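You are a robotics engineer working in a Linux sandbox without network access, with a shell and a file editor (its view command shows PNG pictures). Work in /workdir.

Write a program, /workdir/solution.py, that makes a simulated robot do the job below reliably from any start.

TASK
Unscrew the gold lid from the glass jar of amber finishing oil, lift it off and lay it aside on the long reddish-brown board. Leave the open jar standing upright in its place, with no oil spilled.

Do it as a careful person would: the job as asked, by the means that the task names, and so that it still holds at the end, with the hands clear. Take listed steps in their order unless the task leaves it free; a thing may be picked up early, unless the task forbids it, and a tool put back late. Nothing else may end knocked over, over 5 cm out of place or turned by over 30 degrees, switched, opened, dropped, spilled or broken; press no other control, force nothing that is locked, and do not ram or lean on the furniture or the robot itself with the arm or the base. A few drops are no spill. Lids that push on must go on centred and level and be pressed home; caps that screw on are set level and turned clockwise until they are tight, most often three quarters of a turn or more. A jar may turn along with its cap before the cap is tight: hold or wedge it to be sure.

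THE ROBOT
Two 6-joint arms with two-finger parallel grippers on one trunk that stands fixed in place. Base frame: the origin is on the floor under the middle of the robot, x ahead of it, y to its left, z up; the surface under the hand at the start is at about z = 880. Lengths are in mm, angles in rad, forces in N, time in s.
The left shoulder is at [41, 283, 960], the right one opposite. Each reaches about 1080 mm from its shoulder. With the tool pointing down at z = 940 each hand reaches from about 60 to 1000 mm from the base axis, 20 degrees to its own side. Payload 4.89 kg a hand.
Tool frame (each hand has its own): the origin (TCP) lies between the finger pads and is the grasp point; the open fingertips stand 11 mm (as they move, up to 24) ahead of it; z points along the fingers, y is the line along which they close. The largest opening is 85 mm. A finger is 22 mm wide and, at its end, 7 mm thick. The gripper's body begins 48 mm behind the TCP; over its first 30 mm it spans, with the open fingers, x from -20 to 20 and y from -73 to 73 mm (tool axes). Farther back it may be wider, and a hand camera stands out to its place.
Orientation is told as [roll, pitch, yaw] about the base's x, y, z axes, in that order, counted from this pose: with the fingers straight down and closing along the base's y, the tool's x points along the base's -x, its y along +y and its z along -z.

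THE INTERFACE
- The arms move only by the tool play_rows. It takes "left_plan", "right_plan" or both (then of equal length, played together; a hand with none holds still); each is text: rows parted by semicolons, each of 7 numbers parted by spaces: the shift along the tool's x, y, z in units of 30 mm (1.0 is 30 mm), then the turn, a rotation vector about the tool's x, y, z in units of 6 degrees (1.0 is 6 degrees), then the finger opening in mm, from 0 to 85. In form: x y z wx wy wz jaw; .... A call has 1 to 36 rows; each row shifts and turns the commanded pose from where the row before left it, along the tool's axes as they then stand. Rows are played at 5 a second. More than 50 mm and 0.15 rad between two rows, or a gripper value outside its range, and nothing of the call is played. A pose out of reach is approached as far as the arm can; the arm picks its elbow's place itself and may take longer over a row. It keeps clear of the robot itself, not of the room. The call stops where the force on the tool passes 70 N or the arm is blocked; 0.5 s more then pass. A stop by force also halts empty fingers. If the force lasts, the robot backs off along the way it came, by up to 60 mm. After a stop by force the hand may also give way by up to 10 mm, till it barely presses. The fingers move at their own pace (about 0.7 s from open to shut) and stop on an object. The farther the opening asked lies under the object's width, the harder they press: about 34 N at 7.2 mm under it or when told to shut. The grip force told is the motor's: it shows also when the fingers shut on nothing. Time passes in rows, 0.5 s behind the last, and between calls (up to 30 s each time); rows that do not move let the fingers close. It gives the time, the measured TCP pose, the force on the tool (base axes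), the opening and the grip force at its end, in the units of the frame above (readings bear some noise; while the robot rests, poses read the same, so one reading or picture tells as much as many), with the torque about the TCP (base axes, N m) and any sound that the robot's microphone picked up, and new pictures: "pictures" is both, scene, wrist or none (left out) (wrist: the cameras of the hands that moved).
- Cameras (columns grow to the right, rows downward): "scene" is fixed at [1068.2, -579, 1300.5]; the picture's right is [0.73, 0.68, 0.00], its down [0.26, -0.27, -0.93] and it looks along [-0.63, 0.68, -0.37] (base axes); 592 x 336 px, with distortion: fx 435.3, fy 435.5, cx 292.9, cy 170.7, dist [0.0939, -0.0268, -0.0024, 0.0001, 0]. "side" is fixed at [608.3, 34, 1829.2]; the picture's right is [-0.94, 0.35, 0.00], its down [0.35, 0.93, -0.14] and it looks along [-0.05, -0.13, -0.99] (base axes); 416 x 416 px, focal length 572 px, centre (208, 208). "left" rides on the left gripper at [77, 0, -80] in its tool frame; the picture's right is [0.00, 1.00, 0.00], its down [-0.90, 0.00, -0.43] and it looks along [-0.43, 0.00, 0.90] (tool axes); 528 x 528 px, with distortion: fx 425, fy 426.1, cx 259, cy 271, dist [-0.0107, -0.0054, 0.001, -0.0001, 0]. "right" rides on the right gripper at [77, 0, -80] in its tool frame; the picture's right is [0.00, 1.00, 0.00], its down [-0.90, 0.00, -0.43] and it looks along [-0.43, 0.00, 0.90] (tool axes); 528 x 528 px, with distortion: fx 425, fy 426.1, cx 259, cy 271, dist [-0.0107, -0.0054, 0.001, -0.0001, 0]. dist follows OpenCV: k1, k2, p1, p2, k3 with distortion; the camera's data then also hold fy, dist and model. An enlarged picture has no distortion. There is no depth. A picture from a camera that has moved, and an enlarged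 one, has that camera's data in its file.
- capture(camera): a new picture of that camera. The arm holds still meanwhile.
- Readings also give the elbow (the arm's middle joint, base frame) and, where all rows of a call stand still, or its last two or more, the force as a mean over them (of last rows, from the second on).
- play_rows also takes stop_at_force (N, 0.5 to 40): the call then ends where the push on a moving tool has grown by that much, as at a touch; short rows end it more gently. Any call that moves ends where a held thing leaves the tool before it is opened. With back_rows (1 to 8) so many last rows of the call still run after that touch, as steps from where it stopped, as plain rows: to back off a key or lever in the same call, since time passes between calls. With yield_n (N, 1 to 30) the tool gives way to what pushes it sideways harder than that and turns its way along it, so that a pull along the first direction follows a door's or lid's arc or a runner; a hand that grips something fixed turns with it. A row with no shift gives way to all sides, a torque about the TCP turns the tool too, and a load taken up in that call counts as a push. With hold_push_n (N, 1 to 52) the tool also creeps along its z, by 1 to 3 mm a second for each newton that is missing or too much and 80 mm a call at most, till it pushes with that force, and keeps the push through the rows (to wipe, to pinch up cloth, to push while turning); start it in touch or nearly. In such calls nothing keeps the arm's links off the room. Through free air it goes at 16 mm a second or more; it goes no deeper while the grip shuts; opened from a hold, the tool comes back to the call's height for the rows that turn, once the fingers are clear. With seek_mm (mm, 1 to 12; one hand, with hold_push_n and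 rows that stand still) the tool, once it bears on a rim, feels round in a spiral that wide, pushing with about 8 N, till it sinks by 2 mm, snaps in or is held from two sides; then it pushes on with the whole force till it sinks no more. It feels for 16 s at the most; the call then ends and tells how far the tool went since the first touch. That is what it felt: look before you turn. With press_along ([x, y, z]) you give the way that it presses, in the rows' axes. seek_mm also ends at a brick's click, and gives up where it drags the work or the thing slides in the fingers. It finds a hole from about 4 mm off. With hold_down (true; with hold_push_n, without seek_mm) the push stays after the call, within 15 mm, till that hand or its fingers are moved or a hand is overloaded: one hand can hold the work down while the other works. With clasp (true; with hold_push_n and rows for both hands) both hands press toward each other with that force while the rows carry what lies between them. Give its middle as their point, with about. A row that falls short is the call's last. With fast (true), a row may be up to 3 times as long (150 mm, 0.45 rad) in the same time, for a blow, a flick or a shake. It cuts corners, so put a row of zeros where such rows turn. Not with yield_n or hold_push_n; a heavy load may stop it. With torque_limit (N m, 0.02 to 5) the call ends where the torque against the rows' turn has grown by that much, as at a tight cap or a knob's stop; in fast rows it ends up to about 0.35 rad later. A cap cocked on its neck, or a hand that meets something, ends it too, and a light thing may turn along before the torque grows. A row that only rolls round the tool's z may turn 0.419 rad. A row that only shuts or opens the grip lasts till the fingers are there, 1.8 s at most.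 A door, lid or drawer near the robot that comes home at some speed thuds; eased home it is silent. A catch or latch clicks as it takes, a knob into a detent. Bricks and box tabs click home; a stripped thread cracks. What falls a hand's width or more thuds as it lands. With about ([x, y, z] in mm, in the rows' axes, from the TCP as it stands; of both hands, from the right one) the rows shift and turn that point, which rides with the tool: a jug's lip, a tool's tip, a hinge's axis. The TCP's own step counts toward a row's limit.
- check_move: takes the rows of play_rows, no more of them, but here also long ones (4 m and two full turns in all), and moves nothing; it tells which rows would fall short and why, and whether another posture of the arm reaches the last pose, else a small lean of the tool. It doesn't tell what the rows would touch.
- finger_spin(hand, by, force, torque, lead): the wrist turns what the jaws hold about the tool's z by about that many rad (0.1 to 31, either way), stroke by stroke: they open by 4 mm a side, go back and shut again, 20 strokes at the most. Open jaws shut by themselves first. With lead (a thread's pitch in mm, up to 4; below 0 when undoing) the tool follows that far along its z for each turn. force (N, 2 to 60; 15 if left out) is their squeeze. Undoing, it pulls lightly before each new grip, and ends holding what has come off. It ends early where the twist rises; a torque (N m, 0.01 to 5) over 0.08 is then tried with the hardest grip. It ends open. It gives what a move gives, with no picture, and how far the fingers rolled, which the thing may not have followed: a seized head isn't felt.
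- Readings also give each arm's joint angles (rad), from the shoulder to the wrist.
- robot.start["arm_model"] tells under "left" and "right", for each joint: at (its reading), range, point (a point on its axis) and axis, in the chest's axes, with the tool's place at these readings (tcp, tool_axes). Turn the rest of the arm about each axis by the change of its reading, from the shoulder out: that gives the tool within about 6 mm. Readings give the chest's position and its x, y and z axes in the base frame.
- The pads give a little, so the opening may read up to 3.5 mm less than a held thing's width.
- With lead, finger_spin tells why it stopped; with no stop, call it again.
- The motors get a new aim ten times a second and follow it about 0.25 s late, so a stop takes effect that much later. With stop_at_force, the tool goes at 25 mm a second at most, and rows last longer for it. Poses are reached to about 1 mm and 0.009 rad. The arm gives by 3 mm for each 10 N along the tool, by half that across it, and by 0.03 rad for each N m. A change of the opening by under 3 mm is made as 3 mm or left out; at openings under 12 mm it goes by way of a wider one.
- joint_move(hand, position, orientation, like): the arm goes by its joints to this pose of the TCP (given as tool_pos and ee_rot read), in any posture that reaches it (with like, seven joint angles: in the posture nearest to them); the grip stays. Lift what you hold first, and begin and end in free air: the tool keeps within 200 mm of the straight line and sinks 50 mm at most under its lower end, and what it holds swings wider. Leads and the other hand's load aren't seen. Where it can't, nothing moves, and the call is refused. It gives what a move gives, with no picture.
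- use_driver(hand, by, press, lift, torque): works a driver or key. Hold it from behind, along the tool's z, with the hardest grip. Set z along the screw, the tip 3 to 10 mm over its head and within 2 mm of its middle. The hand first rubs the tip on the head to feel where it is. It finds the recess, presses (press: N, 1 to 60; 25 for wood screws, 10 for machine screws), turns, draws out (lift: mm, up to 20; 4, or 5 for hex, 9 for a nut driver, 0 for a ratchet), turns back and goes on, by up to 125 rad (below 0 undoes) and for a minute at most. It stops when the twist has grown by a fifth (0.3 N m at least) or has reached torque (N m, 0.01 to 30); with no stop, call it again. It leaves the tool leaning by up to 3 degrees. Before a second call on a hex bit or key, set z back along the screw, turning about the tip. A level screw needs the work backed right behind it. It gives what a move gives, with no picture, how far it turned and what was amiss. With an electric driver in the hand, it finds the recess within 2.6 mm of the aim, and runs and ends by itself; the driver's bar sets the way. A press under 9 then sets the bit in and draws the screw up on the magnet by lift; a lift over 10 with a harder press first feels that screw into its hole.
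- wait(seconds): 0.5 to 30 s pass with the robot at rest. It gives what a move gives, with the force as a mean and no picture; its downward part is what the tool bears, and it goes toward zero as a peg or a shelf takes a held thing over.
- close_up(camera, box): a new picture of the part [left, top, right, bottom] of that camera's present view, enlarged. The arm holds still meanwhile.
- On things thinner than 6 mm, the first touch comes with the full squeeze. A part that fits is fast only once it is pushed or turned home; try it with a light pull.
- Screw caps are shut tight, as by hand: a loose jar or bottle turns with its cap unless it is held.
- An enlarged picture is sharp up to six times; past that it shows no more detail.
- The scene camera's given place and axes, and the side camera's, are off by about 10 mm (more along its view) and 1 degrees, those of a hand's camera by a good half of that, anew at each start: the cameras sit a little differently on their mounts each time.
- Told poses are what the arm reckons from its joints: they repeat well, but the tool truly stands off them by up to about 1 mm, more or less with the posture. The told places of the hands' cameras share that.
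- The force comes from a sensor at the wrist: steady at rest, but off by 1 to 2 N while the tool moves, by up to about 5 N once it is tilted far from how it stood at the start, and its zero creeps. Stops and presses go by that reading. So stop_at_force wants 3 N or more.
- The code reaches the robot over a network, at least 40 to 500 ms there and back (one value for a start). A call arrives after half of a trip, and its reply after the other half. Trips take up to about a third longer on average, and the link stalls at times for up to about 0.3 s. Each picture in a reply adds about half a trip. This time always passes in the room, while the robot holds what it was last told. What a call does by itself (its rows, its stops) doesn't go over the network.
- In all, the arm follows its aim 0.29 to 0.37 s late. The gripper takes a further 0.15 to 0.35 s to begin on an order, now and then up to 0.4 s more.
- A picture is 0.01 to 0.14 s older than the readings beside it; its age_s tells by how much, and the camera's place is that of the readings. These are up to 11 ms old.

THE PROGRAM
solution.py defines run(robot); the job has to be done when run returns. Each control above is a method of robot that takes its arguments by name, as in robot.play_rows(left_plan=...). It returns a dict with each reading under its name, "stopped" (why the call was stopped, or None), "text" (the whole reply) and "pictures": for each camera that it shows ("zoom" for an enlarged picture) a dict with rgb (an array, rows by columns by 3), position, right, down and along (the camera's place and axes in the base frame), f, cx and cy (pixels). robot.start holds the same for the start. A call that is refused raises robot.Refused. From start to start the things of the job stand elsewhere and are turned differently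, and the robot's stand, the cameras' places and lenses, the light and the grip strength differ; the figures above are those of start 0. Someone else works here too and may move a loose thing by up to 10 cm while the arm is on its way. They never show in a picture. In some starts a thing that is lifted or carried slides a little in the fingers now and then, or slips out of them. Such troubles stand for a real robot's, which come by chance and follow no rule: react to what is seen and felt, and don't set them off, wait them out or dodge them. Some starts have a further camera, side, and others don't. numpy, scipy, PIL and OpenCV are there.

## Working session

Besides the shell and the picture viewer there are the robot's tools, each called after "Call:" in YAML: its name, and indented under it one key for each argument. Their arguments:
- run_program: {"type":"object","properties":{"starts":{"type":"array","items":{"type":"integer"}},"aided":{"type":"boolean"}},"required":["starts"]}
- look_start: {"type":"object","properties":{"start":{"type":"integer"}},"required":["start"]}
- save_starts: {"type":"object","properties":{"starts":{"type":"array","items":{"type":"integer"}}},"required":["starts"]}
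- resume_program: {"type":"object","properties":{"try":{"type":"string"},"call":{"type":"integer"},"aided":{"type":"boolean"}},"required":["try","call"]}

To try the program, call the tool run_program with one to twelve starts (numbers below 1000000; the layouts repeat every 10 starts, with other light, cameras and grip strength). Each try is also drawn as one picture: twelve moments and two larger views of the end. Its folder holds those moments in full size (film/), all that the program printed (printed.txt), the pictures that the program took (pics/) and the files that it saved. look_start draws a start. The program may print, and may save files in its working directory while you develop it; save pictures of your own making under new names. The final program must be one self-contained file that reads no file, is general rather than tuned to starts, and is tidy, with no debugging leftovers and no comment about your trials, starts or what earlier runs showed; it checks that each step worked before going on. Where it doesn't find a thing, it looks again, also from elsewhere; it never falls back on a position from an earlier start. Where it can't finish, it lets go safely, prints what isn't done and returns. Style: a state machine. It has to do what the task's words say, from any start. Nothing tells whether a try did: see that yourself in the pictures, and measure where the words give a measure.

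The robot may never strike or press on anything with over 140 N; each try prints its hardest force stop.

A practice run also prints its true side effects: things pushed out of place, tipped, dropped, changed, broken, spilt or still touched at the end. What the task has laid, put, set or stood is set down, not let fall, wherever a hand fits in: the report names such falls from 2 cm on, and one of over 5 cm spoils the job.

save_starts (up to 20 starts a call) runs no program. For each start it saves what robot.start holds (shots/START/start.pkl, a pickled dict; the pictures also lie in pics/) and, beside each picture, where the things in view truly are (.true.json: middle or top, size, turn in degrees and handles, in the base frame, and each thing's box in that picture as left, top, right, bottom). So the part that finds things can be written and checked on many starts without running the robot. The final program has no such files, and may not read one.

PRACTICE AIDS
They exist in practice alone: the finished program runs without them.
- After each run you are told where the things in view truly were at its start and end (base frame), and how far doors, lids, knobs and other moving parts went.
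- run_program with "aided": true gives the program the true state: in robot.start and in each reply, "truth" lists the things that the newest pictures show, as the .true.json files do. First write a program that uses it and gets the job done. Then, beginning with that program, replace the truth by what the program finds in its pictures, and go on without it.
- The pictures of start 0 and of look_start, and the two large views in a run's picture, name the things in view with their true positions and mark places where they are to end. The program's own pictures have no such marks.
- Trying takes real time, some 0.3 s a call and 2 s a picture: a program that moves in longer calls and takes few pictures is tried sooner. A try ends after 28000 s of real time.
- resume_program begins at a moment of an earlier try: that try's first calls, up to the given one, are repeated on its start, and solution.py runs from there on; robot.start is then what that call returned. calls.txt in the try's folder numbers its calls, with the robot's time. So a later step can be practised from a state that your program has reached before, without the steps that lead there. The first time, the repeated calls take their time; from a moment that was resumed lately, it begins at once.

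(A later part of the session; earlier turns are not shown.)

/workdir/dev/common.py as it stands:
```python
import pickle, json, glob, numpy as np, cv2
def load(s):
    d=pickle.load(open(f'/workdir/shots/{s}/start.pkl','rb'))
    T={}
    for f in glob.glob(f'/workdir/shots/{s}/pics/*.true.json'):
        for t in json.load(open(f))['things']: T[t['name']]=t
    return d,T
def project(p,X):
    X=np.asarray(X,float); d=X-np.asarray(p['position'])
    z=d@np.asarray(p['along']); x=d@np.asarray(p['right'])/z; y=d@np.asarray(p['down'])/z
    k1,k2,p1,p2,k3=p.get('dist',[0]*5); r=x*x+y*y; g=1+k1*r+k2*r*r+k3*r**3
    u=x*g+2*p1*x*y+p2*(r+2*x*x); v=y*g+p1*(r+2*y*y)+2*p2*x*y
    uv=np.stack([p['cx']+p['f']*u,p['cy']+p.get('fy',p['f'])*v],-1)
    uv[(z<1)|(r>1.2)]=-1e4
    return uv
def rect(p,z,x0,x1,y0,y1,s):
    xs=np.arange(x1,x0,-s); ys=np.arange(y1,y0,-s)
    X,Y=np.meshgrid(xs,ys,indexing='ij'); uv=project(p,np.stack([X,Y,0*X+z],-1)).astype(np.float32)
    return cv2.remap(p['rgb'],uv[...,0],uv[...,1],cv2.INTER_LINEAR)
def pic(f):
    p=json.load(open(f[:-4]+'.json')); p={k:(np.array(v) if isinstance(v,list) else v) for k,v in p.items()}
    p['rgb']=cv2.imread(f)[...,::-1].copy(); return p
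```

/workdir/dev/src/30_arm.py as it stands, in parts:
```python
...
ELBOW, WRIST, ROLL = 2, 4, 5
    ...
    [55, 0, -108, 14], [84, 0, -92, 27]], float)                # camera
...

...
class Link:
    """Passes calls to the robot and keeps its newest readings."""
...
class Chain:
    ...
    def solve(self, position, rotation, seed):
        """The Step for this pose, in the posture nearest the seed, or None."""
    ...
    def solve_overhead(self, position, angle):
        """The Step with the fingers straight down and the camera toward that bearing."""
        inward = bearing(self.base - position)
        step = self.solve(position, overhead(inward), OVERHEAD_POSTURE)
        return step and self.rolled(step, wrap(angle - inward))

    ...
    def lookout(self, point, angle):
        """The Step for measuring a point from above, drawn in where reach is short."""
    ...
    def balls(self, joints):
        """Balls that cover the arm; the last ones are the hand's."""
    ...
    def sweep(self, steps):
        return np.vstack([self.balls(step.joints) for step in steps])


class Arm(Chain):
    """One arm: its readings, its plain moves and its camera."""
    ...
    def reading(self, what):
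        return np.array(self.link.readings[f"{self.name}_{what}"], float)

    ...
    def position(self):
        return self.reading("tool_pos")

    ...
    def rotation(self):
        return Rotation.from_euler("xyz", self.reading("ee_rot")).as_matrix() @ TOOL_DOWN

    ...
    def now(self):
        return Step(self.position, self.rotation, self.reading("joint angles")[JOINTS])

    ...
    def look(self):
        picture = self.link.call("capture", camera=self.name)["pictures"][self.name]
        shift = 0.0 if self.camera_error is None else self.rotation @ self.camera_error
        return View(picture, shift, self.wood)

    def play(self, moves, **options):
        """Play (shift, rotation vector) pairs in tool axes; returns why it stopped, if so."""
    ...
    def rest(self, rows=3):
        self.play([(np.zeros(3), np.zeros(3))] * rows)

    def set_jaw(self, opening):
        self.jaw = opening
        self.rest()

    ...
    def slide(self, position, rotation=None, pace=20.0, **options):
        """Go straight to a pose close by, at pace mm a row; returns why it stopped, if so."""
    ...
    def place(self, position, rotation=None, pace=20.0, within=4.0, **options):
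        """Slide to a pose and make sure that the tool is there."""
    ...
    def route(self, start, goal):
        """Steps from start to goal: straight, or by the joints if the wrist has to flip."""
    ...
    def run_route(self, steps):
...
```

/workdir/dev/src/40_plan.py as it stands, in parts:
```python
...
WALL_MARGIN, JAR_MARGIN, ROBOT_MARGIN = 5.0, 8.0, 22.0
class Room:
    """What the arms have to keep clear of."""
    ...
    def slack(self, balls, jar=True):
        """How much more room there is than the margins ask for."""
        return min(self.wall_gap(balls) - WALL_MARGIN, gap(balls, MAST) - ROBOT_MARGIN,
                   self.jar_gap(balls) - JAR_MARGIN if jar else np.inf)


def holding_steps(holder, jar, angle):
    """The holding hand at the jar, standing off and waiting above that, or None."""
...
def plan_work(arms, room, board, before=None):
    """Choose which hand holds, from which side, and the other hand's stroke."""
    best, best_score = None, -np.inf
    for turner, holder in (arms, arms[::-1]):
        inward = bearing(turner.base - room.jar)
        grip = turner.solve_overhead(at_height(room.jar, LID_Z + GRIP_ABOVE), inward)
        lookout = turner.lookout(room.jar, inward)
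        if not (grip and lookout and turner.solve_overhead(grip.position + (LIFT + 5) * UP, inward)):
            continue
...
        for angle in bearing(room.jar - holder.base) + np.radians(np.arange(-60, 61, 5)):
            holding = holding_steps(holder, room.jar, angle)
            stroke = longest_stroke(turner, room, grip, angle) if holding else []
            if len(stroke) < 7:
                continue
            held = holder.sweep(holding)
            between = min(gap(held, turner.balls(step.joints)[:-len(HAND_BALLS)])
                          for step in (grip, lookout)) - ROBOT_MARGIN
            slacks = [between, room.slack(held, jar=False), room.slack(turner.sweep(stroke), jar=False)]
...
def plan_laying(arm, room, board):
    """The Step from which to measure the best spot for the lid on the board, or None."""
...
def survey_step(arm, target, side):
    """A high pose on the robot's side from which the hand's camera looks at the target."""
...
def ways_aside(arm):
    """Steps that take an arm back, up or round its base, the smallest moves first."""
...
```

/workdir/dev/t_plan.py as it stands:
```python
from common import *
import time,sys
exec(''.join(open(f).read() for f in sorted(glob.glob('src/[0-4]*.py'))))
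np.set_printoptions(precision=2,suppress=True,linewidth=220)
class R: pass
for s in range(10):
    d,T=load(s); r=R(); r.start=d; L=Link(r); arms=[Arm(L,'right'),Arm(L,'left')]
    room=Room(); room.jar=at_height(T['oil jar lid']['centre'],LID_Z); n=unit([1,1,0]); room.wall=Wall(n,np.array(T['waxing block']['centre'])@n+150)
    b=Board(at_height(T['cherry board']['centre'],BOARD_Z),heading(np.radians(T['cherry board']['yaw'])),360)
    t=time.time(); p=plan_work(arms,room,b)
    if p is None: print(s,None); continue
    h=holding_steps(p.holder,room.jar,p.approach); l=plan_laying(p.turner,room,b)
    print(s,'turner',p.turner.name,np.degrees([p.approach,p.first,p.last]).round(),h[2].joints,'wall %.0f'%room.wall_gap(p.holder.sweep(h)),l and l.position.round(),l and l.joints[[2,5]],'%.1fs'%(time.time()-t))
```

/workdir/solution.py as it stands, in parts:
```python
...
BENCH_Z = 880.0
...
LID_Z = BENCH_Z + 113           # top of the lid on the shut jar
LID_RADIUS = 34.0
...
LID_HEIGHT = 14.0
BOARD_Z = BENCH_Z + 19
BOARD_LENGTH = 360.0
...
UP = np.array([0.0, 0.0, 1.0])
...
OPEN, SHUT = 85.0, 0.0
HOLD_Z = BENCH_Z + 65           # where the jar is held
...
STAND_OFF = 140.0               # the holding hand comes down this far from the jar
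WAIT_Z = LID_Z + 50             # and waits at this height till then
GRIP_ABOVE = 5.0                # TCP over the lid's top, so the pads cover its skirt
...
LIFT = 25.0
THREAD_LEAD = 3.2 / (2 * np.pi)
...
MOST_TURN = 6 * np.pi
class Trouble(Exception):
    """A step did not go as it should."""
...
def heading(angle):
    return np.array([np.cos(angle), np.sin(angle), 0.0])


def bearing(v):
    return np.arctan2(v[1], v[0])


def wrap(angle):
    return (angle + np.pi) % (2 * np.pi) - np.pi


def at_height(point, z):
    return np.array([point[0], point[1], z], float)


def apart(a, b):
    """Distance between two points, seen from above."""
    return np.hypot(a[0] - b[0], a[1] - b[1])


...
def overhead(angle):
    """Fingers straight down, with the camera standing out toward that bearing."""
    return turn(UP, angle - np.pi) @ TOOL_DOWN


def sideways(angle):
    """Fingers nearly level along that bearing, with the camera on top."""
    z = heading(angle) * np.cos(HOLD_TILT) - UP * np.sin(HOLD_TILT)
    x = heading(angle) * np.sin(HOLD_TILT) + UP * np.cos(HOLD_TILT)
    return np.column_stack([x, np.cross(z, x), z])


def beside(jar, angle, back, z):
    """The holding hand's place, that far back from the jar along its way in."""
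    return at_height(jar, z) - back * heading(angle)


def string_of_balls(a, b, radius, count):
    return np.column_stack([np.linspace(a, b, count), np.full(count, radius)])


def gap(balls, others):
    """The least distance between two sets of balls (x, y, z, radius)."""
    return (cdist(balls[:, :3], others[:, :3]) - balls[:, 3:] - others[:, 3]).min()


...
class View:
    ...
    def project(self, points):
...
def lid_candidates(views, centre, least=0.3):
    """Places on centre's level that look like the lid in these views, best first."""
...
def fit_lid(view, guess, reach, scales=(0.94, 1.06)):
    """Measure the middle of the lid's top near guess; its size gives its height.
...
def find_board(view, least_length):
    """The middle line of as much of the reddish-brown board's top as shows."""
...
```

```bash
cd /workdir/dev; ls src; python3 - <<'E'
import re
def sub(f,a,b):
    s=open(f).read(); assert s.count(a)==1,(f,a,s.count(a)); open(f,'w').write(s.replace(a,b))
sub('src/30_arm.py','MAST = string_of_balls([0, 0, 800], [0, 0, 1800], 45, 26)','MAST = string_of_balls([-110, 0, 800], [-110, 0, 1800], 50, 26)     # on the trunk')
sub('src/40_plan.py','''        merit = 40 * min(grip.joints[ELBOW], 0.8) + (200 if plan_laying(turner, room, board) else 0)
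''','''        merit = (40 * min(grip.joints[ELBOW], 0.8) - 0.5 * apart(turner.base, board.centre)
                 + (300 if plan_laying(turner, room, board) else 0))
''')
E
cat > src/50_job.py <<'E'


# ----------------------------------------------------------------- the job

class Job:
    """A state machine: each state does one step, checks it and returns the next state."""

    def __init__(self, robot):
        self.link = Link(robot)
        self.arms = [Arm(self.link, "right"), Arm(self.link, "left")]
        self.room = Room()
        self.board = None
        self.plan = None
        self.lid = None             # middle of the lid's top, as last seen or felt
        self.carrier = None         # the hand that handles the lid
        self.misses = []            # places that looked like the lid and were not
        self.unscrewed = False
        self.laid = False
        self.setbacks = 0
        middle = np.mean([arm.position for arm in self.arms], axis=0)
        self.focus = np.array([620.0, 0.7 * middle[1], BENCH_Z])

    def run(self):
        state = self.survey
        for _ in range(90):
            print(f"[{self.link.readings['time_s']:6.1f} s] {state.__name__}")
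            try:
                state = state()
            except Trouble as trouble:
                print(f"  setback: {trouble}")
                self.setbacks += 1
                state = self.regroup if self.setbacks < 6 else None
            if state is None:
                break
        self.finish()

    # ---- moving about

    def other(self, arm):
        return self.arms[1] if arm is self.arms[0] else self.arms[0]

    def open_route(self, arm, goal):
        """Steps to the goal that keep clear of the room, by way of a rise if need be."""
        start = arm.now
        least = min(0.0, self.room.slack(arm.balls(start.joints)) - 3)
        for rise in (0, 60, 150):
            via = arm.solve(start.position + rise * UP, start.rotation, start.joints) if rise else start
            first = via and (arm.route(start, via) if rise else [])
            second = via and arm.route(via, goal)
            if first is not None and second and self.room.slack(arm.sweep(first + second)) > least:
                return [leg for leg in (first, second) if leg]
        return None

    def travel(self, arm, goal):
        """Take an arm through free air; the other arm makes way if it has to."""
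        if goal is None:
            raise Trouble(f"the {arm.name} hand cannot reach where it has to go")
        if np.abs(goal.joints - arm.now.joints).max() < 0.012:
            return
        legs = self.open_route(arm, goal)
        if legs is None:
            raise Trouble(f"the {arm.name} hand has no clear way")
        needed = arm.sweep(sum(legs, []))
        other = self.other(arm)
        standing = other.balls(other.now.joints)
        if gap(needed, standing) < min(ROBOT_MARGIN, gap(arm.balls(arm.now.joints), standing) - 3):
            self.make_way(other, needed)
        for leg in legs:
            arm.run_route(leg)

    def make_way(self, arm, needed):
        if arm.holding:
            raise Trouble(f"the {arm.name} arm is in the way")
        standing = self.other(arm).balls(self.other(arm).now.joints)
        least = min(ROBOT_MARGIN, gap(arm.balls(arm.now.joints), standing) - 3)
        for goal in ways_aside(arm):
            if gap(arm.balls(goal.joints), needed) < ROBOT_MARGIN + 25:
                continue
            legs = self.open_route(arm, goal)
            if legs and gap(arm.sweep(sum(legs, [])), standing) > least:
                for leg in legs:
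                    arm.run_route(leg)
                return
        raise Trouble(f"the {arm.name} arm cannot make way")

    def overviews(self):
        """Pairs of views from above: of the middle of the work, then of its surroundings."""
        for shift in ((0, 0), (60, -220), (60, 180), (-170, 0), (200, 0)):
            target = self.focus + at_height(shift, 0)
            for arm, side in zip(self.arms, (-1, 1)):
                self.travel(arm, survey_step(arm, target + [0, 50 * side, 0], self.focus[1] + 190 * side))
            views = [arm.look() for arm in self.arms]
            for arm, view in zip(self.arms, views):
                arm.wood = view.wood
            yield at_height(target, BENCH_Z), views

    def lid_on_jar(self, arm):
        """Look for the lid at the jar's height round its last place; None if it isn't there."""
        disc = fit_lid(arm.look(), self.room.jar, 130, scales=(0.92, 1.08))
        return disc.centre if disc and abs(disc.centre[2] - LID_Z) < 25 else None

    # ---- states

    def survey(self):
        """Find the jar, the board and the wall."""
        jar = board = None
        for target, views in self.overviews():
            walls = [found for found in map(find_wall, views) if found]
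            if walls and self.room.wall is None:
                self.room.wall = max(walls, key=lambda found: found[1])[0]
            boards = [b for b in [board, *(find_board(view, 200) for view in views)] if b]
            board = max(boards, key=lambda b: min(b.length, BOARD_LENGTH - 15), default=None)
            discs = [disc for disc in lid_candidates(views, at_height(target, LID_Z), 0.45)
                     if all(apart(disc.centre, miss) > 20 or disc.share > 0.7 for miss in self.misses)]
            jar = discs[0].centre if discs else jar
            if jar is not None and board:
                self.room.jar, self.board = jar, board
                print(f"  jar near {jar[:2].round()}, board near {board.centre[:2].round()}")
                return self.take_places
        raise Trouble("the jar is not to be seen" if jar is None else "the board is not to be seen")

    def take_places(self):
        """Share out the work, and bring the holding hand to wait beside the jar."""
        plan = plan_work(self.arms, self.room, self.board, self.plan)
        if plan is None:
            raise Trouble("both hands cannot get at the jar where it stands")
        self.plan, self.carrier = plan, plan.turner
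        print(f"  the {plan.holder.name} hand holds, the {plan.turner.name} hand turns")
        self.travel(plan.holder, holding_steps(plan.holder, self.room.jar, plan.approach)[-1])
        return self.measure_jar

    def measure_jar(self):
        """Look at the lid from above; the first time, from three sides to true up the camera."""
        turner, first = self.plan.turner, self.plan.first
        goal = turner.lookout(self.room.jar, first)
        turns = [0.0]
        if goal and turner.camera_error is None:
            inward = wrap(bearing(turner.base - self.room.jar) - first)
            turns = np.sign(inward) * np.array([2.8, 1.4, 0.0])
        sightings, tools = [], []
        for angle in turns:
            self.travel(turner, turner.lookout(self.room.jar, first + angle))
            seen = self.lid_on_jar(turner)
            if seen is None:
                print("  the lid is not where it was seen")
                self.misses.append(self.room.jar)
                return self.survey
            if apart(seen, self.room.jar) > 35:
                return self.jar_moved(seen)
            sightings.append(seen)
            tools.append(turner.rotation)
        if turner.camera_error is None:
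            # Each sighting + the tool's rotation @ the camera's error = the same lid.
            system = np.vstack([np.hstack([-np.eye(3, 2), tool]) for tool in tools])
            wanted = np.concatenate([LID_Z * UP - sighting for sighting in sightings])
            answer = np.linalg.lstsq(system, wanted, rcond=None)[0]
            print("  DBG calib", answer.round(1), np.abs(system @ answer - wanted).max().round(2))  # DBG
            if np.abs(system @ answer - wanted).reshape(-1, 3)[:, :2].max() > 2.0:
                return self.jar_moved(seen)
            turner.camera_error, seen = answer[2:], answer[:2]
        self.room.jar = at_height(seen, LID_Z)
        print(f"  jar at {self.room.jar[:2].round(1)}")
        return self.hold_jar

    def jar_moved(self, seen):
        print(f"  the jar now stands at {seen[:2].round()}")
        self.room.jar = at_height(seen, LID_Z)
        return self.take_places

    def hold_jar(self):
        """Come in from the side, watching the jar from above, and close on its glass."""
        turner, holder, angle = self.plan[:3]
        steps = holding_steps(holder, self.room.jar, angle)
        if steps is None:
            return self.take_places
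        self.travel(holder, steps[-1])
        for back in (STAND_OFF, 95, 55, 0):
            holder.place(beside(self.room.jar, angle, back, HOLD_Z), sideways(angle),
                         pace=15, within=1.2 if back < 60 else 4.0)
            seen = self.lid_on_jar(turner)
            if seen is None or apart(seen, self.room.jar) > 4:
                self.withdraw_holder()
                return self.survey if seen is None else self.jar_moved(seen)
        holder.set_jaw(SHUT)
        if not holder.holding:
            raise Trouble("the fingers did not close on the jar")
        seen = self.lid_on_jar(turner)
        if seen is None or apart(seen, holder.position) > 10:
            raise Trouble("the jar is not square between the fingers")
        print("  DBG held", seen.round(1), holder.position, holder.reading("width"), holder.reading("grasp_force"))  # DBG
        self.room.jar = self.lid = at_height(seen, LID_Z)
        return self.unscrew

    def unscrew(self):
        """Turn the lid anticlockwise, a stroke at a time, till a light pull takes it up."""
        turner, holder, _, first, last = self.plan
        stroke, none = last - first, np.zeros(3)
        turner.place(self.lid + 40 * UP, overhead(first), within=1.0)
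        for turned in np.arange(0, MOST_TURN, stroke):
            grip = self.lid + (GRIP_ABOVE + THREAD_LEAD * min(turned, 2 * np.pi)) * UP
            turner.place(grip, overhead(first), pace=5, within=0.9,
                         **({} if turned else {"stop_at_force": 8}))
            turner.rest()
            unloaded = turner.reading("wrist_force")[2]
            turner.set_jaw(SHUT)
            if not (turner.holding and holder.holding):
                raise Trouble("the lid or the jar is not in the fingers")
            turner.play([(-UP * THREAD_LEAD * stroke / 10, -UP * stroke / 10)] * 10)
            height = turner.position[2]
            print("  DBG stroke", turner.position, turner.reading("wrist_force"), turner.reading("moment"), turner.reading("width"), turner.reading("grasp_force"), end=" ")  # DBG
            turner.play([(-1.5 * UP, none)] * 3 + [(none, none)] * 3)
            pull, rise = unloaded - turner.reading("wrist_force")[2], turner.position[2] - height
            print("pull %.1f rise %.1f" % (pull, rise))  # DBG
            if pull < 2.5 and rise > 2.5 and turner.holding:
                print(f"  the lid is free after {np.degrees(turned + stroke):.0f} degrees")
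                return self.lift_lid
            turner.play([(1.5 * UP, none)] * 3)
            turner.set_jaw(OPEN)
        raise Trouble("the lid does not come free")

    def lift_lid(self):
        turner, holder = self.plan[:2]
        turner.place(at_height(turner.position, LID_Z + GRIP_ABOVE + LIFT + 3), pace=5, stop_at_force=6)
        if not (turner.holding and holder.holding):
            raise Trouble("the lid or the jar has left the fingers")
        self.unscrewed = True
        return self.release_jar

    def release_jar(self):
        self.withdraw_holder()
        return self.carry_lid

    def withdraw_holder(self):
        """Open the holding hand, back it off the way it came and raise it."""
        holder = self.plan.holder
        holder.set_jaw(OPEN)
        if holder.reading("width") < OPEN - 5:
            raise Trouble("the holding hand does not open")
        angle = bearing(holder.rotation[:, 2])
        back = STAND_OFF - (self.room.jar - holder.position) @ heading(angle)
        holder.place(holder.position - max(back, 0) * heading(angle), pace=15)
        holder.look()  # DBG
        holder.place(at_height(holder.position, WAIT_Z), pace=28)

    def carry_lid(self):
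        """Bring the lid over the board, and see exactly where the board's middle line is."""
        arm = self.carrier
        self.need_lid()
        self.travel(arm, plan_laying(arm, self.room, self.board))
        self.need_lid()
        piece = find_board(self.look_past_lid(), 85)
        print("  DBG piece", piece)  # DBG
        if piece is None or apart(piece.centre, self.room.jar) < 115:
            print("  the board is not where it was seen")
            return self.seek_board
        self.lid = piece.centre + LID_HEIGHT * UP
        return self.set_down

    def need_lid(self):
        if not self.carrier.holding:
            raise Trouble("the lid has left the fingers")

    def look_past_lid(self):
        arm = self.carrier
        view = arm.look()
        edge = arm.position + arm.rotation @ [LID_RADIUS + 3, 0, GRIP_ABOVE + LID_HEIGHT + 6]
        d = fit_lid(view, arm.position - GRIP_ABOVE * UP, 25, (0.8, 1.1)); print("  DBG inhand", d and ((arm.rotation.T @ (d.centre - arm.position)).round(1), d.share), arm.reading("width"))  # DBG
        view.tone = view.tone[:int(view.project(edge)[1])]
        return view

    def seek_board(self):
        """Look for the board from higher up, to either side, with the lid in the hand."""
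        arm = self.carrier
        inward = bearing(arm.base - self.board.centre)
        for offset in (0.0, 1.2, -1.2):
            for back in (0, 60, 120):
                step = arm.solve_overhead(self.board.centre + 300 * UP + back * heading(inward), inward + offset)
                if step and self.room.slack(arm.balls(step.joints)) > 0:
                    self.travel(arm, step)
                    self.need_lid()
                    board = find_board(self.look_past_lid(), 150)
                    if board:
                        self.board = board
                        return self.carry_lid
                    break
        raise Trouble("the board is not to be seen")

    def set_down(self):
        """Lower the lid till the board bears it, and let go."""
        arm = self.carrier
        angle = bearing(arm.rotation[:, 0])
        resting = self.lid + GRIP_ABOVE * UP
        self.travel(arm, arm.solve_overhead(at_height(resting, arm.position[2]), angle))
        self.travel(arm, arm.solve_overhead(resting + 30 * UP, angle))
        arm.place(resting + 28 * UP, overhead(angle), within=1.0)
        self.need_lid()
        touched = arm.slide(resting - 10 * UP, overhead(angle), pace=1.5, stop_at_force=4)
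        print("  DBG touch", touched, arm.position, arm.reading("wrist_force"))  # DBG
        self.need_lid()
        if not touched:
            raise Trouble("no board was felt under the lid")
        arm.set_jaw(OPEN)
        arm.place(arm.position + 100 * UP)
        return self.check_lid

    def check_lid(self):
        """See that the lid lies flat on the board, well within its edges."""
        arm = self.carrier
        self.travel(arm, arm.lookout(self.lid, bearing(arm.rotation[:, 0])))
        view = arm.look()
        disc, piece = fit_lid(view, self.lid, 110, scales=(0.85, 1.08)), find_board(view, 85)
        print("  DBG check", disc, piece)  # DBG
        if disc and piece:
            aside = abs((disc.centre - piece.centre) @ np.cross(UP, piece.axis))
            if aside < 10 and abs(disc.centre[2] - BOARD_Z - LID_HEIGHT) < 8:
                print(f"  the lid lies on the board, {aside:.0f} mm from its middle line")
                self.laid = True
        return None

    def regroup(self):
        return None

    def finish(self):
        print("Done." if self.laid else "Not done.")


def run(robot):
    Job(robot).run()
E
cat > build.sh <<'E'
#!/bin/bash
cd /workdir/dev; if [ "$1" = final ]; then cat src/*.py | grep -v '# DBG$' > ../solution.py; else cat src/*.py > ../solution.py; fi; python3 -m py_compile ../solution.py; wc -l ../solution.py
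E
cat > ed.py <<'E'
def sub(f,a,b):
    import glob; f=glob.glob('/workdir/dev/src/'+f+'*')[0]
    s=open(f).read(); assert s.count(a)==1,(f,a[:60],s.count(a)); open(f,'w').write(s.replace(a,b))
E
chmod +x build.sh; ./build.sh; python3 t_plan.py | cut -c1-110
```

```text
00_head.py
10_geom.py
20_see.py
30_arm.py
40_plan.py
1037 ../solution.py
0 turner right [-28. -63.   7.] [ 0.31  0.12  1.96  0.3  -1.4  -0.04] wall 79 [ 739. -138. 1026.] [ 1.11 -0.57
1 turner right [-34. -69.   1.] [ 0.56  0.01  2.07  0.31 -1.54 -0.01] wall 246 [ 778.  -29. 1026.] [ 0.67 -0.4
2 turner right [-35. -70.   0.] [ 0.53 -0.15  2.22  0.29 -1.5  -0.02] wall 254 [ 730.   -7. 1026.] [ 0.86 -0.3
3 turner right [-23. -58.  12.] [ 0.35 -0.07  2.16  0.3  -1.52 -0.01] wall 114 [ 663. -196. 1026.] [ 1.45 -0.7
4 turner right [-37. -72.  -2.] [ 0.6  -0.06  2.15  0.3  -1.52 -0.01] wall 273 [ 774. -103. 1026.] [ 0.89 -0.5
5 turner left [45. 10. 80.] [ 0.53  0.44  1.53  0.18 -1.33 -0.05] wall 107 [ 704. -102. 1026.] [ 0.6  -1.84] 0
6 turner right [-42. -77.  -7.] [ 0.63 -0.21  2.27  0.28 -1.47 -0.02] wall 303 [ 737.   23. 1026.] [ 0.73 -0.4
7 turner right [-37. -72.  -2.] [ 0.73 -0.33  2.35  0.24 -1.65  0.02] wall 319 [ 728.  -56. 1026.] [ 0.99 -0.1
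8 turner right [-34. -69.   1.] [ 0.57  0.06  2.03  0.31 -1.55 -0.  ] wall 244 [ 789.  -91. 1026.] [ 0.79 -0.4
9 turner right [-26. -61.   9.] [ 0.39 -0.09  2.17  0.3  -1.51 -0.01] wall 135 [ 698.  -86. 1026.] [ 1.17 -0.7
```

Call:
run_program:
  starts: [0,5]

```text
start 0: the program ran to its end; ended at 112 s after 64 calls; force stops 0; side effects: none; picture: runs/004_start0/film.png
truly, at the start (base frame, mm): finishing oil jar middle [703.0, 0.0, 935.0], turned 61.0 degrees; cherry board middle [704.0, -173.0, 889.0], turned 45.0 degrees; waxing block middle [580.0, 170.0, 892.0], turned 45.0 degrees; oil jar lid middle [703.0, 0.0, 986.0], turned 61.0 degrees; rough-faced maple board middle [781.0, -251.0, 891.0], turned 45.0 degrees; oiling block middle [764.0, -410.0, 893.0], turned 135.0 degrees; oil dish middle [449.0, 11.0, 895.0], turned 45.0 degrees; top finishing chest drawer middle [697.0, -251.0, 748.0], slid to 0.0 (shut 0.0, open 373.0)
truly, at the end (base frame, mm): finishing oil jar middle [703.0, 0.0, 935.0], turned 61.0 degrees; cherry board middle [704.0, -173.0, 889.0], turned 45.0 degrees; oil jar lid middle [705.0, -173.0, 906.0], turned -161.0 degrees; waxing block middle [580.0, 170.0, 892.0], turned 45.0 degrees; rough-faced maple board middle [781.0, -251.0, 891.0], turned 45.0 degrees; oil dish middle [449.0, 11.0, 895.0], turned 45.0 degrees; oiling block middle [764.0, -410.0, 893.0], turned 135.0 degrees; beeswax block middle [961.0, -212.0, 893.0], turned 135.0 degrees; cotton rag middle [965.0, -421.0, 883.0], its own corners [[786.0, -424.0, 881.0], [958.0, -594.0, 882.0], [1141.0, -417.0, 881.0], [969.0, -242.0, 880.0]], 96% lying open
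truly, parts that move: top finishing chest drawer slides from 0 (shut) to 373 (open) mm: 0 at the start, 0 to 0 on the way, 0 at the end
[   0.0 s] survey
  jar near [698.   6.], board near [ 705. -174.]
[   4.2 s] take_places
  the left hand holds, the right hand turns
[   9.8 s] measure_jar
  DBG calib [ 7.034e+02 -4.000e-01 -7.000e-01 -1.700e+00  3.400e+00] 0.23
  jar at [ 7.034e+02 -4.000e-01]
[  21.0 s] hold_jar
  DBG held [ 7.034e+02 -4.000e-01  9.938e+02] [ 7.033e+02 -1.000e-01  9.452e+02] 67.5 34.0
[  32.5 s] unscrew
  DBG stroke [703.5  -0.  998.5] [1.2 1.6 0. ] [-0.09  0.04 -0.09] 67.9 33.5 pull 8.5 rise 1.9
  DBG stroke [ 7.033e+02 -1.000e-01  9.997e+02] [0.4 1.  0.1] [-0.06 -0.01 -0.07] 66.3 33.4 pull 8.5 rise 1.6
  DBG stroke [ 7.033e+02 -1.000e-01  9.998e+02] [0.5 1.3 0.2] [-0.01  0.04 -0.06] 67.9 33.7 pull 8.8 rise 1.6
  DBG stroke [ 7.0350e+02 -3.0000e-01  1.0007e+03] [0.5 0.4 0. ] [ 0.    0.1  -0.01] 68.2 33.8 pull 0.2 rise 4.5
  the lid is free after 280 degrees
[  86.3 s] lift_lid
[  88.0 s] release_jar
[  94.2 s] carry_lid
  DBG inhand (array([-2.9,  0.3,  7.5]), np.float64(0.8333333333333334)) 68.2
  DBG piece Board(centre=array([ 705.13749553, -173.15682076,  899.        ]), axis=array([0.71000328, 0.70419837, 0.        ]), length=np.float64(102.88403666264269))
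[  98.9 s] set_down
  DBG touch stopped in row 22 (right hand): the force on the tool changed by as much as was asked; the commanded pose now lies on the row's line, as far along as the tool got [ 704.8 -173.6  917.7] [0.5 0.5 0.8]
[ 111.3 s] check_lid
  DBG check Disc(centre=array([ 705.05033979, -173.93446337,  913.81162899]), share=np.float64(1.0)) Board(centre=array([ 731.11824627, -146.7804638 ,  899.        ]), axis=array([0.70663686, 0.70757639, 0.        ]), length=np.float64(280.01428534987286))
  the lid lies on the board, 1 mm from its middle line
Done.

start 5: the program ran to its end; ended at 126 s after 67 calls; force stops 0; side effects: none; picture: runs/004_start5/film.png
truly, at the start (base frame, mm): finishing oil jar middle [710.0, 225.0, 935.0], turned 80.0 degrees; cherry board middle [739.0, -67.0, 889.0], turned 45.0 degrees; oil dish middle [484.0, 117.0, 895.0], turned 45.0 degrees; waxing block middle [615.0, 276.0, 892.0], turned 45.0 degrees; oil jar lid middle [710.0, 225.0, 986.0], turned 80.0 degrees
truly, at the end (base frame, mm): finishing oil jar middle [710.0, 224.0, 935.0], turned 80.0 degrees; cherry board middle [739.0, -67.0, 889.0], turned 45.0 degrees; oil jar lid middle [739.0, -69.0, 906.0], turned -36.0 degrees; oil dish middle [484.0, 117.0, 895.0], turned 45.0 degrees; rough-faced maple board middle [817.0, -145.0, 891.0], turned 45.0 degrees; waxing block middle [615.0, 276.0, 892.0], turned 45.0 degrees; oiling block middle [799.0, -304.0, 893.0], turned 135.0 degrees; beeswax block middle [997.0, -106.0, 893.0], turned 135.0 degrees; cotton rag middle [1001.0, -315.0, 883.0], its own corners [[821.0, -318.0, 881.0], [993.0, -488.0, 882.0], [1177.0, -311.0, 881.0], [1004.0, -136.0, 880.0]], 96% lying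 open
truly, parts that move: top finishing chest drawer slides from 0 (shut) to 373 (open) mm: 0 at the start, 0 to 0 on the way, 0 at the end
[   0.0 s] survey
  jar near [704. 225.], board near [732. -62.]
[   4.6 s] take_places
  the right hand holds, the left hand turns
[  10.4 s] measure_jar
  DBG calib [711.  224.2  -2.2   2.8   8.1] 0.24
  jar at [711.  224.2]
[  21.9 s] hold_jar
  DBG held [711.5 223.9 994.2] [710.7 223.9 944.7] 67.7 39.5
[  38.5 s] unscrew
  DBG stroke [711.6 224.1 999.6] [-1.5  2.7  1. ] [ 0.03  0.02 -0.09] 67.2 40.2 pull 7.0 rise 1.0
  DBG stroke [711.2 224.6 999.8] [-0.6  0.1  0.4] [-0.19 -0.58 -0.06] 67.2 38.8 pull 9.5 rise 1.2
  DBG stroke [ 711.3  224.  1000.2] [-1.5  2.   0.4] [ 0.02  0.14 -0.08] 68.4 39.3 pull 9.0 rise 1.0
  DBG stroke [ 710.5  223.8 1000. ] [ 0.4  0.3 -0.1] [-0.03  0.07  0.  ] 67.7 39.5 pull 0.9 rise 5.2
  the lid is free after 280 degrees
[  96.7 s] lift_lid
[  98.6 s] release_jar
[ 105.7 s] carry_lid
  DBG inhand (array([-1.2,  0.7,  5. ]), np.float64(0.9583333333333334)) 67.7
  DBG piece Board(centre=array([738.85129778, -68.89077987, 899.        ]), axis=array([0.70940083, 0.70480527, 0.        ]), length=np.float64(100.76271631908303))
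[ 110.8 s] set_down
  DBG touch stopped in row 22 (left hand): the force on the tool changed by as much as was asked; the commanded pose now lies on the row's line, as far along as the tool got [739.  -69.4 917.4] [-0.3 -0.1  0.7]
[ 124.5 s] check_lid
  DBG check Disc(centre=array([739.4452376 , -69.61336873, 913.79268485]), share=np.float64(1.0)) Board(centre=array([ 665.72195692, -141.42853172,  899.        ]), axis=array([0.70950653, 0.70469886, 0.        ]), length=np.float64(146.35333500012877))
  the lid lies on the board, 1 mm from its middle line
Done.
```

View /workdir/runs/004_start5/film.png

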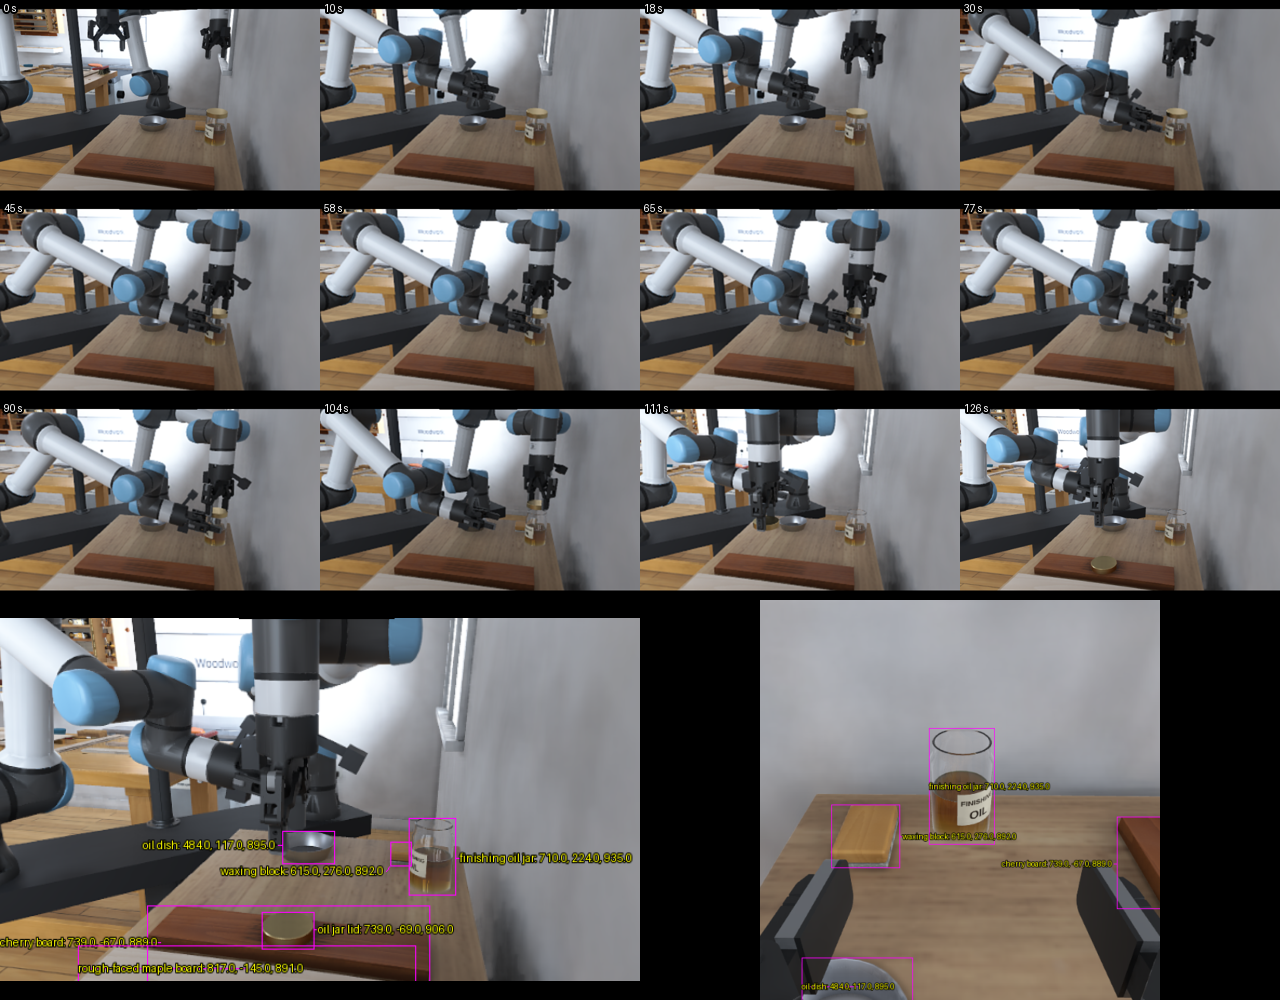

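```bash
cd /workdir/dev; cat > src/90_dbg.py <<'E'
import builtins as _b  # DBG
np.set_printoptions(precision=2, suppress=True, linewidth=200, legacy="1.25")  # DBG
def print(*a, **k):  # DBG
    with open("log.txt", "a") as f: _b.print(*a, **k, file=f)  # DBG
    if any(w in str(a[0]) for w in ("setback", "one.", "Not done", "Done", "now stands", "not where")): _b.print(*a, **k)  # DBG
E
./build.sh
```

```text
1042 ../solution.py
```

Call:
run_program:
  starts: [1,2,3,4,6,7,8,9]

```text
start 1: the program ran to its end; ended at 113 s after 64 calls; force stops 0; side effects: none; picture: runs/005_start1/film.png
truly, at the start (base frame, mm): finishing oil jar middle [576.0, -78.0, 935.0], turned -137.0 degrees; cherry board middle [704.0, -103.0, 889.0], turned 45.0 degrees; oil jar lid middle [576.0, -78.0, 986.0], turned -137.0 degrees; oil dish middle [449.0, 81.0, 895.0], turned 45.0 degrees; oiling block middle [764.0, -339.0, 893.0], turned 135.0 degrees; waxing block middle [580.0, 240.0, 892.0], turned 45.0 degrees; rough-faced maple board middle [781.0, -180.0, 891.0], turned 45.0 degrees; top finishing chest drawer middle [697.0, -180.0, 748.0], slid to 0.0 (shut 0.0, open 373.0)
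truly, at the end (base frame, mm): finishing oil jar middle [576.0, -79.0, 935.0], turned -137.0 degrees; cherry board middle [704.0, -103.0, 889.0], turned 45.0 degrees; oil jar lid middle [755.0, -51.0, 906.0], turned 0.0 degrees; oil dish middle [449.0, 81.0, 895.0], turned 45.0 degrees; rough-faced maple board middle [781.0, -180.0, 891.0], turned 45.0 degrees; beeswax block middle [961.0, -141.0, 893.0], turned 135.0 degrees; waxing block middle [580.0, 240.0, 892.0], turned 45.0 degrees; oiling block middle [764.0, -339.0, 893.0], turned 135.0 degrees; top finishing chest drawer middle [697.0, -180.0, 748.0], slid to 0.0 (shut 0.0, open 373.0); cotton rag middle [965.0, -350.0, 883.0], its own corners [[786.0, -354.0, 881.0], [958.0, -523.0, 882.0], [1142.0, -346.0, 881.0], [969.0, -171.0, 880.0]], 96% lying open
truly, parts that move: top finishing chest drawer slides from 0 (shut) to 373 (open) mm: 0 at the start, 0 to 0 on the way, 0 at the end
Done.

start 2: the program ran to its end; ended at 118 s after 66 calls; force stops 0; side effects: none; picture: runs/005_start2/film.png
truly, at the start (base frame, mm): finishing oil jar middle [525.0, -42.0, 935.0], turned -167.0 degrees; cherry board middle [653.0, -79.0, 889.0], turned 43.0 degrees; oil jar lid middle [525.0, -42.0, 986.0], turned -167.0 degrees; waxing block middle [580.0, 240.0, 892.0], turned 45.0 degrees; oil dish middle [449.0, 81.0, 895.0], turned 45.0 degrees; oiling block middle [764.0, -339.0, 893.0], turned 135.0 degrees; rough-faced maple board middle [781.0, -180.0, 891.0], turned 45.0 degrees
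truly, at the end (base frame, mm): finishing oil jar middle [524.0, -43.0, 935.0], turned -167.0 degrees; cherry board middle [653.0, -79.0, 889.0], turned 43.0 degrees; oil jar lid middle [699.0, -36.0, 906.0], turned -32.0 degrees; oil dish middle [449.0, 81.0, 895.0], turned 45.0 degrees; rough-faced maple board middle [781.0, -180.0, 891.0], turned 45.0 degrees; waxing block middle [580.0, 240.0, 892.0], turned 45.0 degrees; beeswax block middle [961.0, -142.0, 893.0], turned 135.0 degrees; top finishing chest drawer middle [697.0, -180.0, 748.0], slid to 0.0 (shut 0.0, open 373.0); oiling block middle [764.0, -339.0, 893.0], turned 135.0 degrees; cotton rag middle [965.0, -350.0, 883.0], its own corners [[786.0, -354.0, 881.0], [958.0, -523.0, 882.0], [1141.0, -346.0, 881.0], [969.0, -171.0, 880.0]], 96% lying open
truly, parts that move: top finishing chest drawer slides from 0 (shut) to 373 (open) mm: 0 at the start, 0 to 0 on the way, 0 at the end
Done.

start 3: the program ran to its end; ended at 123 s after 64 calls; force stops 0; side effects: none; picture: runs/005_start3/film.png
truly, at the start (base frame, mm): finishing oil jar middle [635.0, 49.0, 935.0], turned 108.0 degrees; cherry board middle [632.0, -235.0, 889.0], turned -129.0 degrees; waxing block middle [580.0, 170.0, 892.0], turned 45.0 degrees; oil jar lid middle [635.0, 49.0, 986.0], turned 108.0 degrees; oil dish middle [449.0, 11.0, 895.0], turned 45.0 degrees
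truly, at the end (base frame, mm): finishing oil jar middle [635.0, 50.0, 935.0], turned 108.0 degrees; cherry board middle [632.0, -235.0, 889.0], turned -129.0 degrees; oil jar lid middle [647.0, -218.0, 906.0], turned -114.0 degrees; waxing block middle [580.0, 170.0, 892.0], turned 45.0 degrees; oil dish middle [449.0, 11.0, 895.0], turned 45.0 degrees; rough-faced maple board middle [781.0, -251.0, 891.0], turned 45.0 degrees; oiling block middle [764.0, -410.0, 893.0], turned 135.0 degrees; beeswax block middle [961.0, -212.0, 893.0], turned 135.0 degrees; cotton rag middle [965.0, -421.0, 883.0], its own corners [[786.0, -424.0, 881.0], [958.0, -594.0, 882.0], [1141.0, -417.0, 881.0], [969.0, -242.0, 880.0]], 96% lying open
truly, parts that move: top finishing chest drawer slides from 0 (shut) to 373 (open) mm: 0 at the start, 0 to 0 on the way, 0 at the end
Done.

start 4: the program ran to its end; ended at 126 s after 65 calls; force stops 0; side effects: none; picture: runs/005_start4/film.png
truly, at the start (base frame, mm): finishing oil jar middle [526.0, -86.0, 935.0], turned -46.0 degrees; cherry board middle [739.0, -138.0, 889.0], turned 45.0 degrees; oil jar lid middle [526.0, -86.0, 986.0], turned -46.0 degrees; waxing block middle [615.0, 205.0, 892.0], turned 45.0 degrees; oil dish middle [484.0, 46.0, 895.0], turned 45.0 degrees; oiling block middle [799.0, -375.0, 893.0], turned 135.0 degrees; rough-faced maple board middle [817.0, -216.0, 891.0], turned 45.0 degrees
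truly, at the end (base frame, mm): finishing oil jar middle [527.0, -86.0, 935.0], turned -45.0 degrees; cherry board middle [739.0, -138.0, 889.0], turned 45.0 degrees; oil jar lid middle [733.0, -143.0, 906.0], turned 96.0 degrees; oil dish middle [484.0, 46.0, 895.0], turned 45.0 degrees; rough-faced maple board middle [817.0, -216.0, 891.0], turned 45.0 degrees; oiling block middle [799.0, -375.0, 893.0], turned 135.0 degrees; top finishing chest drawer middle [732.0, -215.0, 748.0], slid to 0.0 (shut 0.0, open 373.0); beeswax block middle [997.0, -177.0, 893.0], turned 135.0 degrees; waxing block middle [615.0, 205.0, 892.0], turned 45.0 degrees; cotton rag middle [1000.0, -386.0, 883.0], its own corners [[821.0, -389.0, 881.0], [993.0, -559.0, 882.0], [1177.0, -381.0, 881.0], [1004.0, -207.0, 880.0]], 96% lying open
truly, parts that move: top finishing chest drawer slides from 0 (shut) to 373 (open) mm: 0 at the start, 0 to 0 on the way, 0 at the end
Done.

start 6: the program ran to its end; ended at 141 s after 73 calls; force stops 0; side effects: none; picture: runs/005_start6/film.png
truly, at the start (base frame, mm): finishing oil jar middle [450.0, -79.0, 935.0], turned -10.0 degrees; cherry board middle [706.0, -16.0, 889.0], turned -128.0 degrees; oil jar lid middle [450.0, -79.0, 986.0], turned -10.0 degrees; oil dish middle [449.0, 81.0, 895.0], turned 45.0 degrees; waxing block middle [580.0, 240.0, 892.0], turned 45.0 degrees; oiling block middle [764.0, -339.0, 893.0], turned 135.0 degrees; rough-faced maple board middle [781.0, -180.0, 891.0], turned 45.0 degrees
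truly, at the end (base frame, mm): finishing oil jar middle [451.0, -78.0, 935.0], turned -10.0 degrees; cherry board middle [706.0, -16.0, 889.0], turned -128.0 degrees; oil jar lid middle [698.0, -24.0, 906.0], turned 156.0 degrees; oil dish middle [449.0, 81.0, 895.0], turned 45.0 degrees; rough-faced maple board middle [781.0, -180.0, 891.0], turned 45.0 degrees; beeswax block middle [961.0, -142.0, 893.0], turned 135.0 degrees; waxing block middle [580.0, 240.0, 892.0], turned 45.0 degrees; top finishing chest drawer middle [697.0, -180.0, 748.0], slid to 0.0 (shut 0.0, open 373.0); oiling block middle [764.0, -339.0, 893.0], turned 135.0 degrees; cotton rag middle [965.0, -350.0, 883.0], its own corners [[786.0, -354.0, 881.0], [958.0, -523.0, 882.0], [1141.0, -346.0, 881.0], [969.0, -171.0, 880.0]], 96% lying open
truly, parts that move: top finishing chest drawer slides from 0 (shut) to 373 (open) mm: 0 at the start, 0 to 0 on the way, 0 at the end
Done.

start 7: the program ran to its end; ended at 138 s after 64 calls; force stops 0; side effects: none; picture: runs/005_start7/film.png
truly, at the start (base frame, mm): finishing oil jar middle [415.0, -38.0, 935.0], turned -51.0 degrees; cherry board middle [683.0, -78.0, 889.0], turned -154.0 degrees; oil jar lid middle [415.0, -38.0, 986.0], turned -51.0 degrees; oil dish middle [449.0, 81.0, 895.0], turned 45.0 degrees; waxing block middle [580.0, 240.0, 892.0], turned 45.0 degrees; rough-faced maple board middle [781.0, -180.0, 891.0], turned 45.0 degrees; oiling block middle [764.0, -339.0, 893.0], turned 135.0 degrees
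truly, at the end (base frame, mm): finishing oil jar middle [416.0, -37.0, 935.0], turned -50.0 degrees; cherry board middle [683.0, -78.0, 889.0], turned -154.0 degrees; oil jar lid middle [691.0, -74.0, 906.0], turned 72.0 degrees; rough-faced maple board middle [781.0, -180.0, 891.0], turned 45.0 degrees; oil dish middle [449.0, 81.0, 895.0], turned 45.0 degrees; top finishing chest drawer middle [697.0, -180.0, 748.0], slid to 0.0 (shut 0.0, open 373.0); oiling block middle [764.0, -339.0, 893.0], turned 135.0 degrees; beeswax block middle [961.0, -142.0, 893.0], turned 135.0 degrees; waxing block middle [580.0, 240.0, 892.0], turned 45.0 degrees; cotton rag middle [965.0, -350.0, 883.0], its own corners [[786.0, -354.0, 881.0], [958.0, -523.0, 882.0], [1141.0, -346.0, 881.0], [969.0, -171.0, 880.0]], 96% lying open
truly, parts that move: top finishing chest drawer slides from 0 (shut) to 373 (open) mm: 0 at the start, 0 to 0 on the way, 0 at the end
Done.

start 8: the program ran to its end; ended at 127 s after 64 calls; force stops 0; side effects: none; picture: runs/005_start8/film.png
truly, at the start (base frame, mm): finishing oil jar middle [591.0, -88.0, 935.0], turned -6.0 degrees; cherry board middle [709.0, -158.0, 889.0], turned 40.0 degrees; oil dish middle [484.0, 46.0, 895.0], turned 45.0 degrees; oil jar lid middle [591.0, -88.0, 986.0], turned -6.0 degrees; waxing block middle [615.0, 205.0, 892.0], turned 45.0 degrees; oiling block middle [799.0, -375.0, 893.0], turned 135.0 degrees
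truly, at the end (base frame, mm): finishing oil jar middle [590.0, -88.0, 935.0], turned -7.0 degrees; cherry board middle [709.0, -158.0, 889.0], turned 40.0 degrees; oil jar lid middle [759.0, -118.0, 906.0], turned 131.0 degrees; oil dish middle [484.0, 46.0, 895.0], turned 45.0 degrees; rough-faced maple board middle [817.0, -216.0, 891.0], turned 45.0 degrees; beeswax block middle [997.0, -177.0, 893.0], turned 135.0 degrees; oiling block middle [799.0, -375.0, 893.0], turned 135.0 degrees; waxing block middle [615.0, 205.0, 892.0], turned 45.0 degrees; top finishing chest drawer middle [732.0, -215.0, 748.0], slid to 0.0 (shut 0.0, open 373.0); cotton rag middle [1001.0, -385.0, 883.0], its own corners [[821.0, -389.0, 881.0], [993.0, -559.0, 882.0], [1177.0, -381.0, 881.0], [1004.0, -207.0, 880.0]], 96% lying open
truly, parts that move: top finishing chest drawer slides from 0 (shut) to 373 (open) mm: 0 at the start, 0 to 0 on the way, 0 at the end; second finishing chest drawer slides from 0 (shut) to 373 (open) mm: 0 at the start, 0 to 0 on the way, 0 at the end
Done.

start 9: the program ran to its end; ended at 111 s after 66 calls; force stops 0; side effects: none; picture: runs/005_start9/film.png
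truly, at the start (base frame, mm): finishing oil jar middle [610.0, 27.0, 935.0], turned 101.0 degrees; cherry board middle [687.0, -105.0, 889.0], turned 60.0 degrees; oil jar lid middle [610.0, 27.0, 986.0], turned 101.0 degrees; waxing block middle [580.0, 170.0, 892.0], turned 45.0 degrees; oil dish middle [449.0, 11.0, 895.0], turned 45.0 degrees; rough-faced maple board middle [781.0, -251.0, 891.0], turned 45.0 degrees; oiling block middle [764.0, -410.0, 893.0], turned 135.0 degrees
truly, at the end (base frame, mm): finishing oil jar middle [611.0, 29.0, 935.0], turned 103.0 degrees; cherry board middle [687.0, -105.0, 889.0], turned 60.0 degrees; oil jar lid middle [662.0, -148.0, 906.0], turned -106.0 degrees; oil dish middle [449.0, 11.0, 895.0], turned 45.0 degrees; waxing block middle [580.0, 170.0, 892.0], turned 45.0 degrees; rough-faced maple board middle [781.0, -251.0, 891.0], turned 45.0 degrees; oiling block middle [764.0, -410.0, 893.0], turned 135.0 degrees; beeswax block middle [961.0, -212.0, 893.0], turned 135.0 degrees; cotton rag middle [965.0, -421.0, 883.0], its own corners [[786.0, -424.0, 881.0], [958.0, -594.0, 882.0], [1141.0, -417.0, 881.0], [969.0, -242.0, 880.0]], 96% lying open
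truly, parts that move: top finishing chest drawer slides from 0 (shut) to 373 (open) mm: 0 at the start, 0 to 0 on the way, 0 at the end
Done.
```

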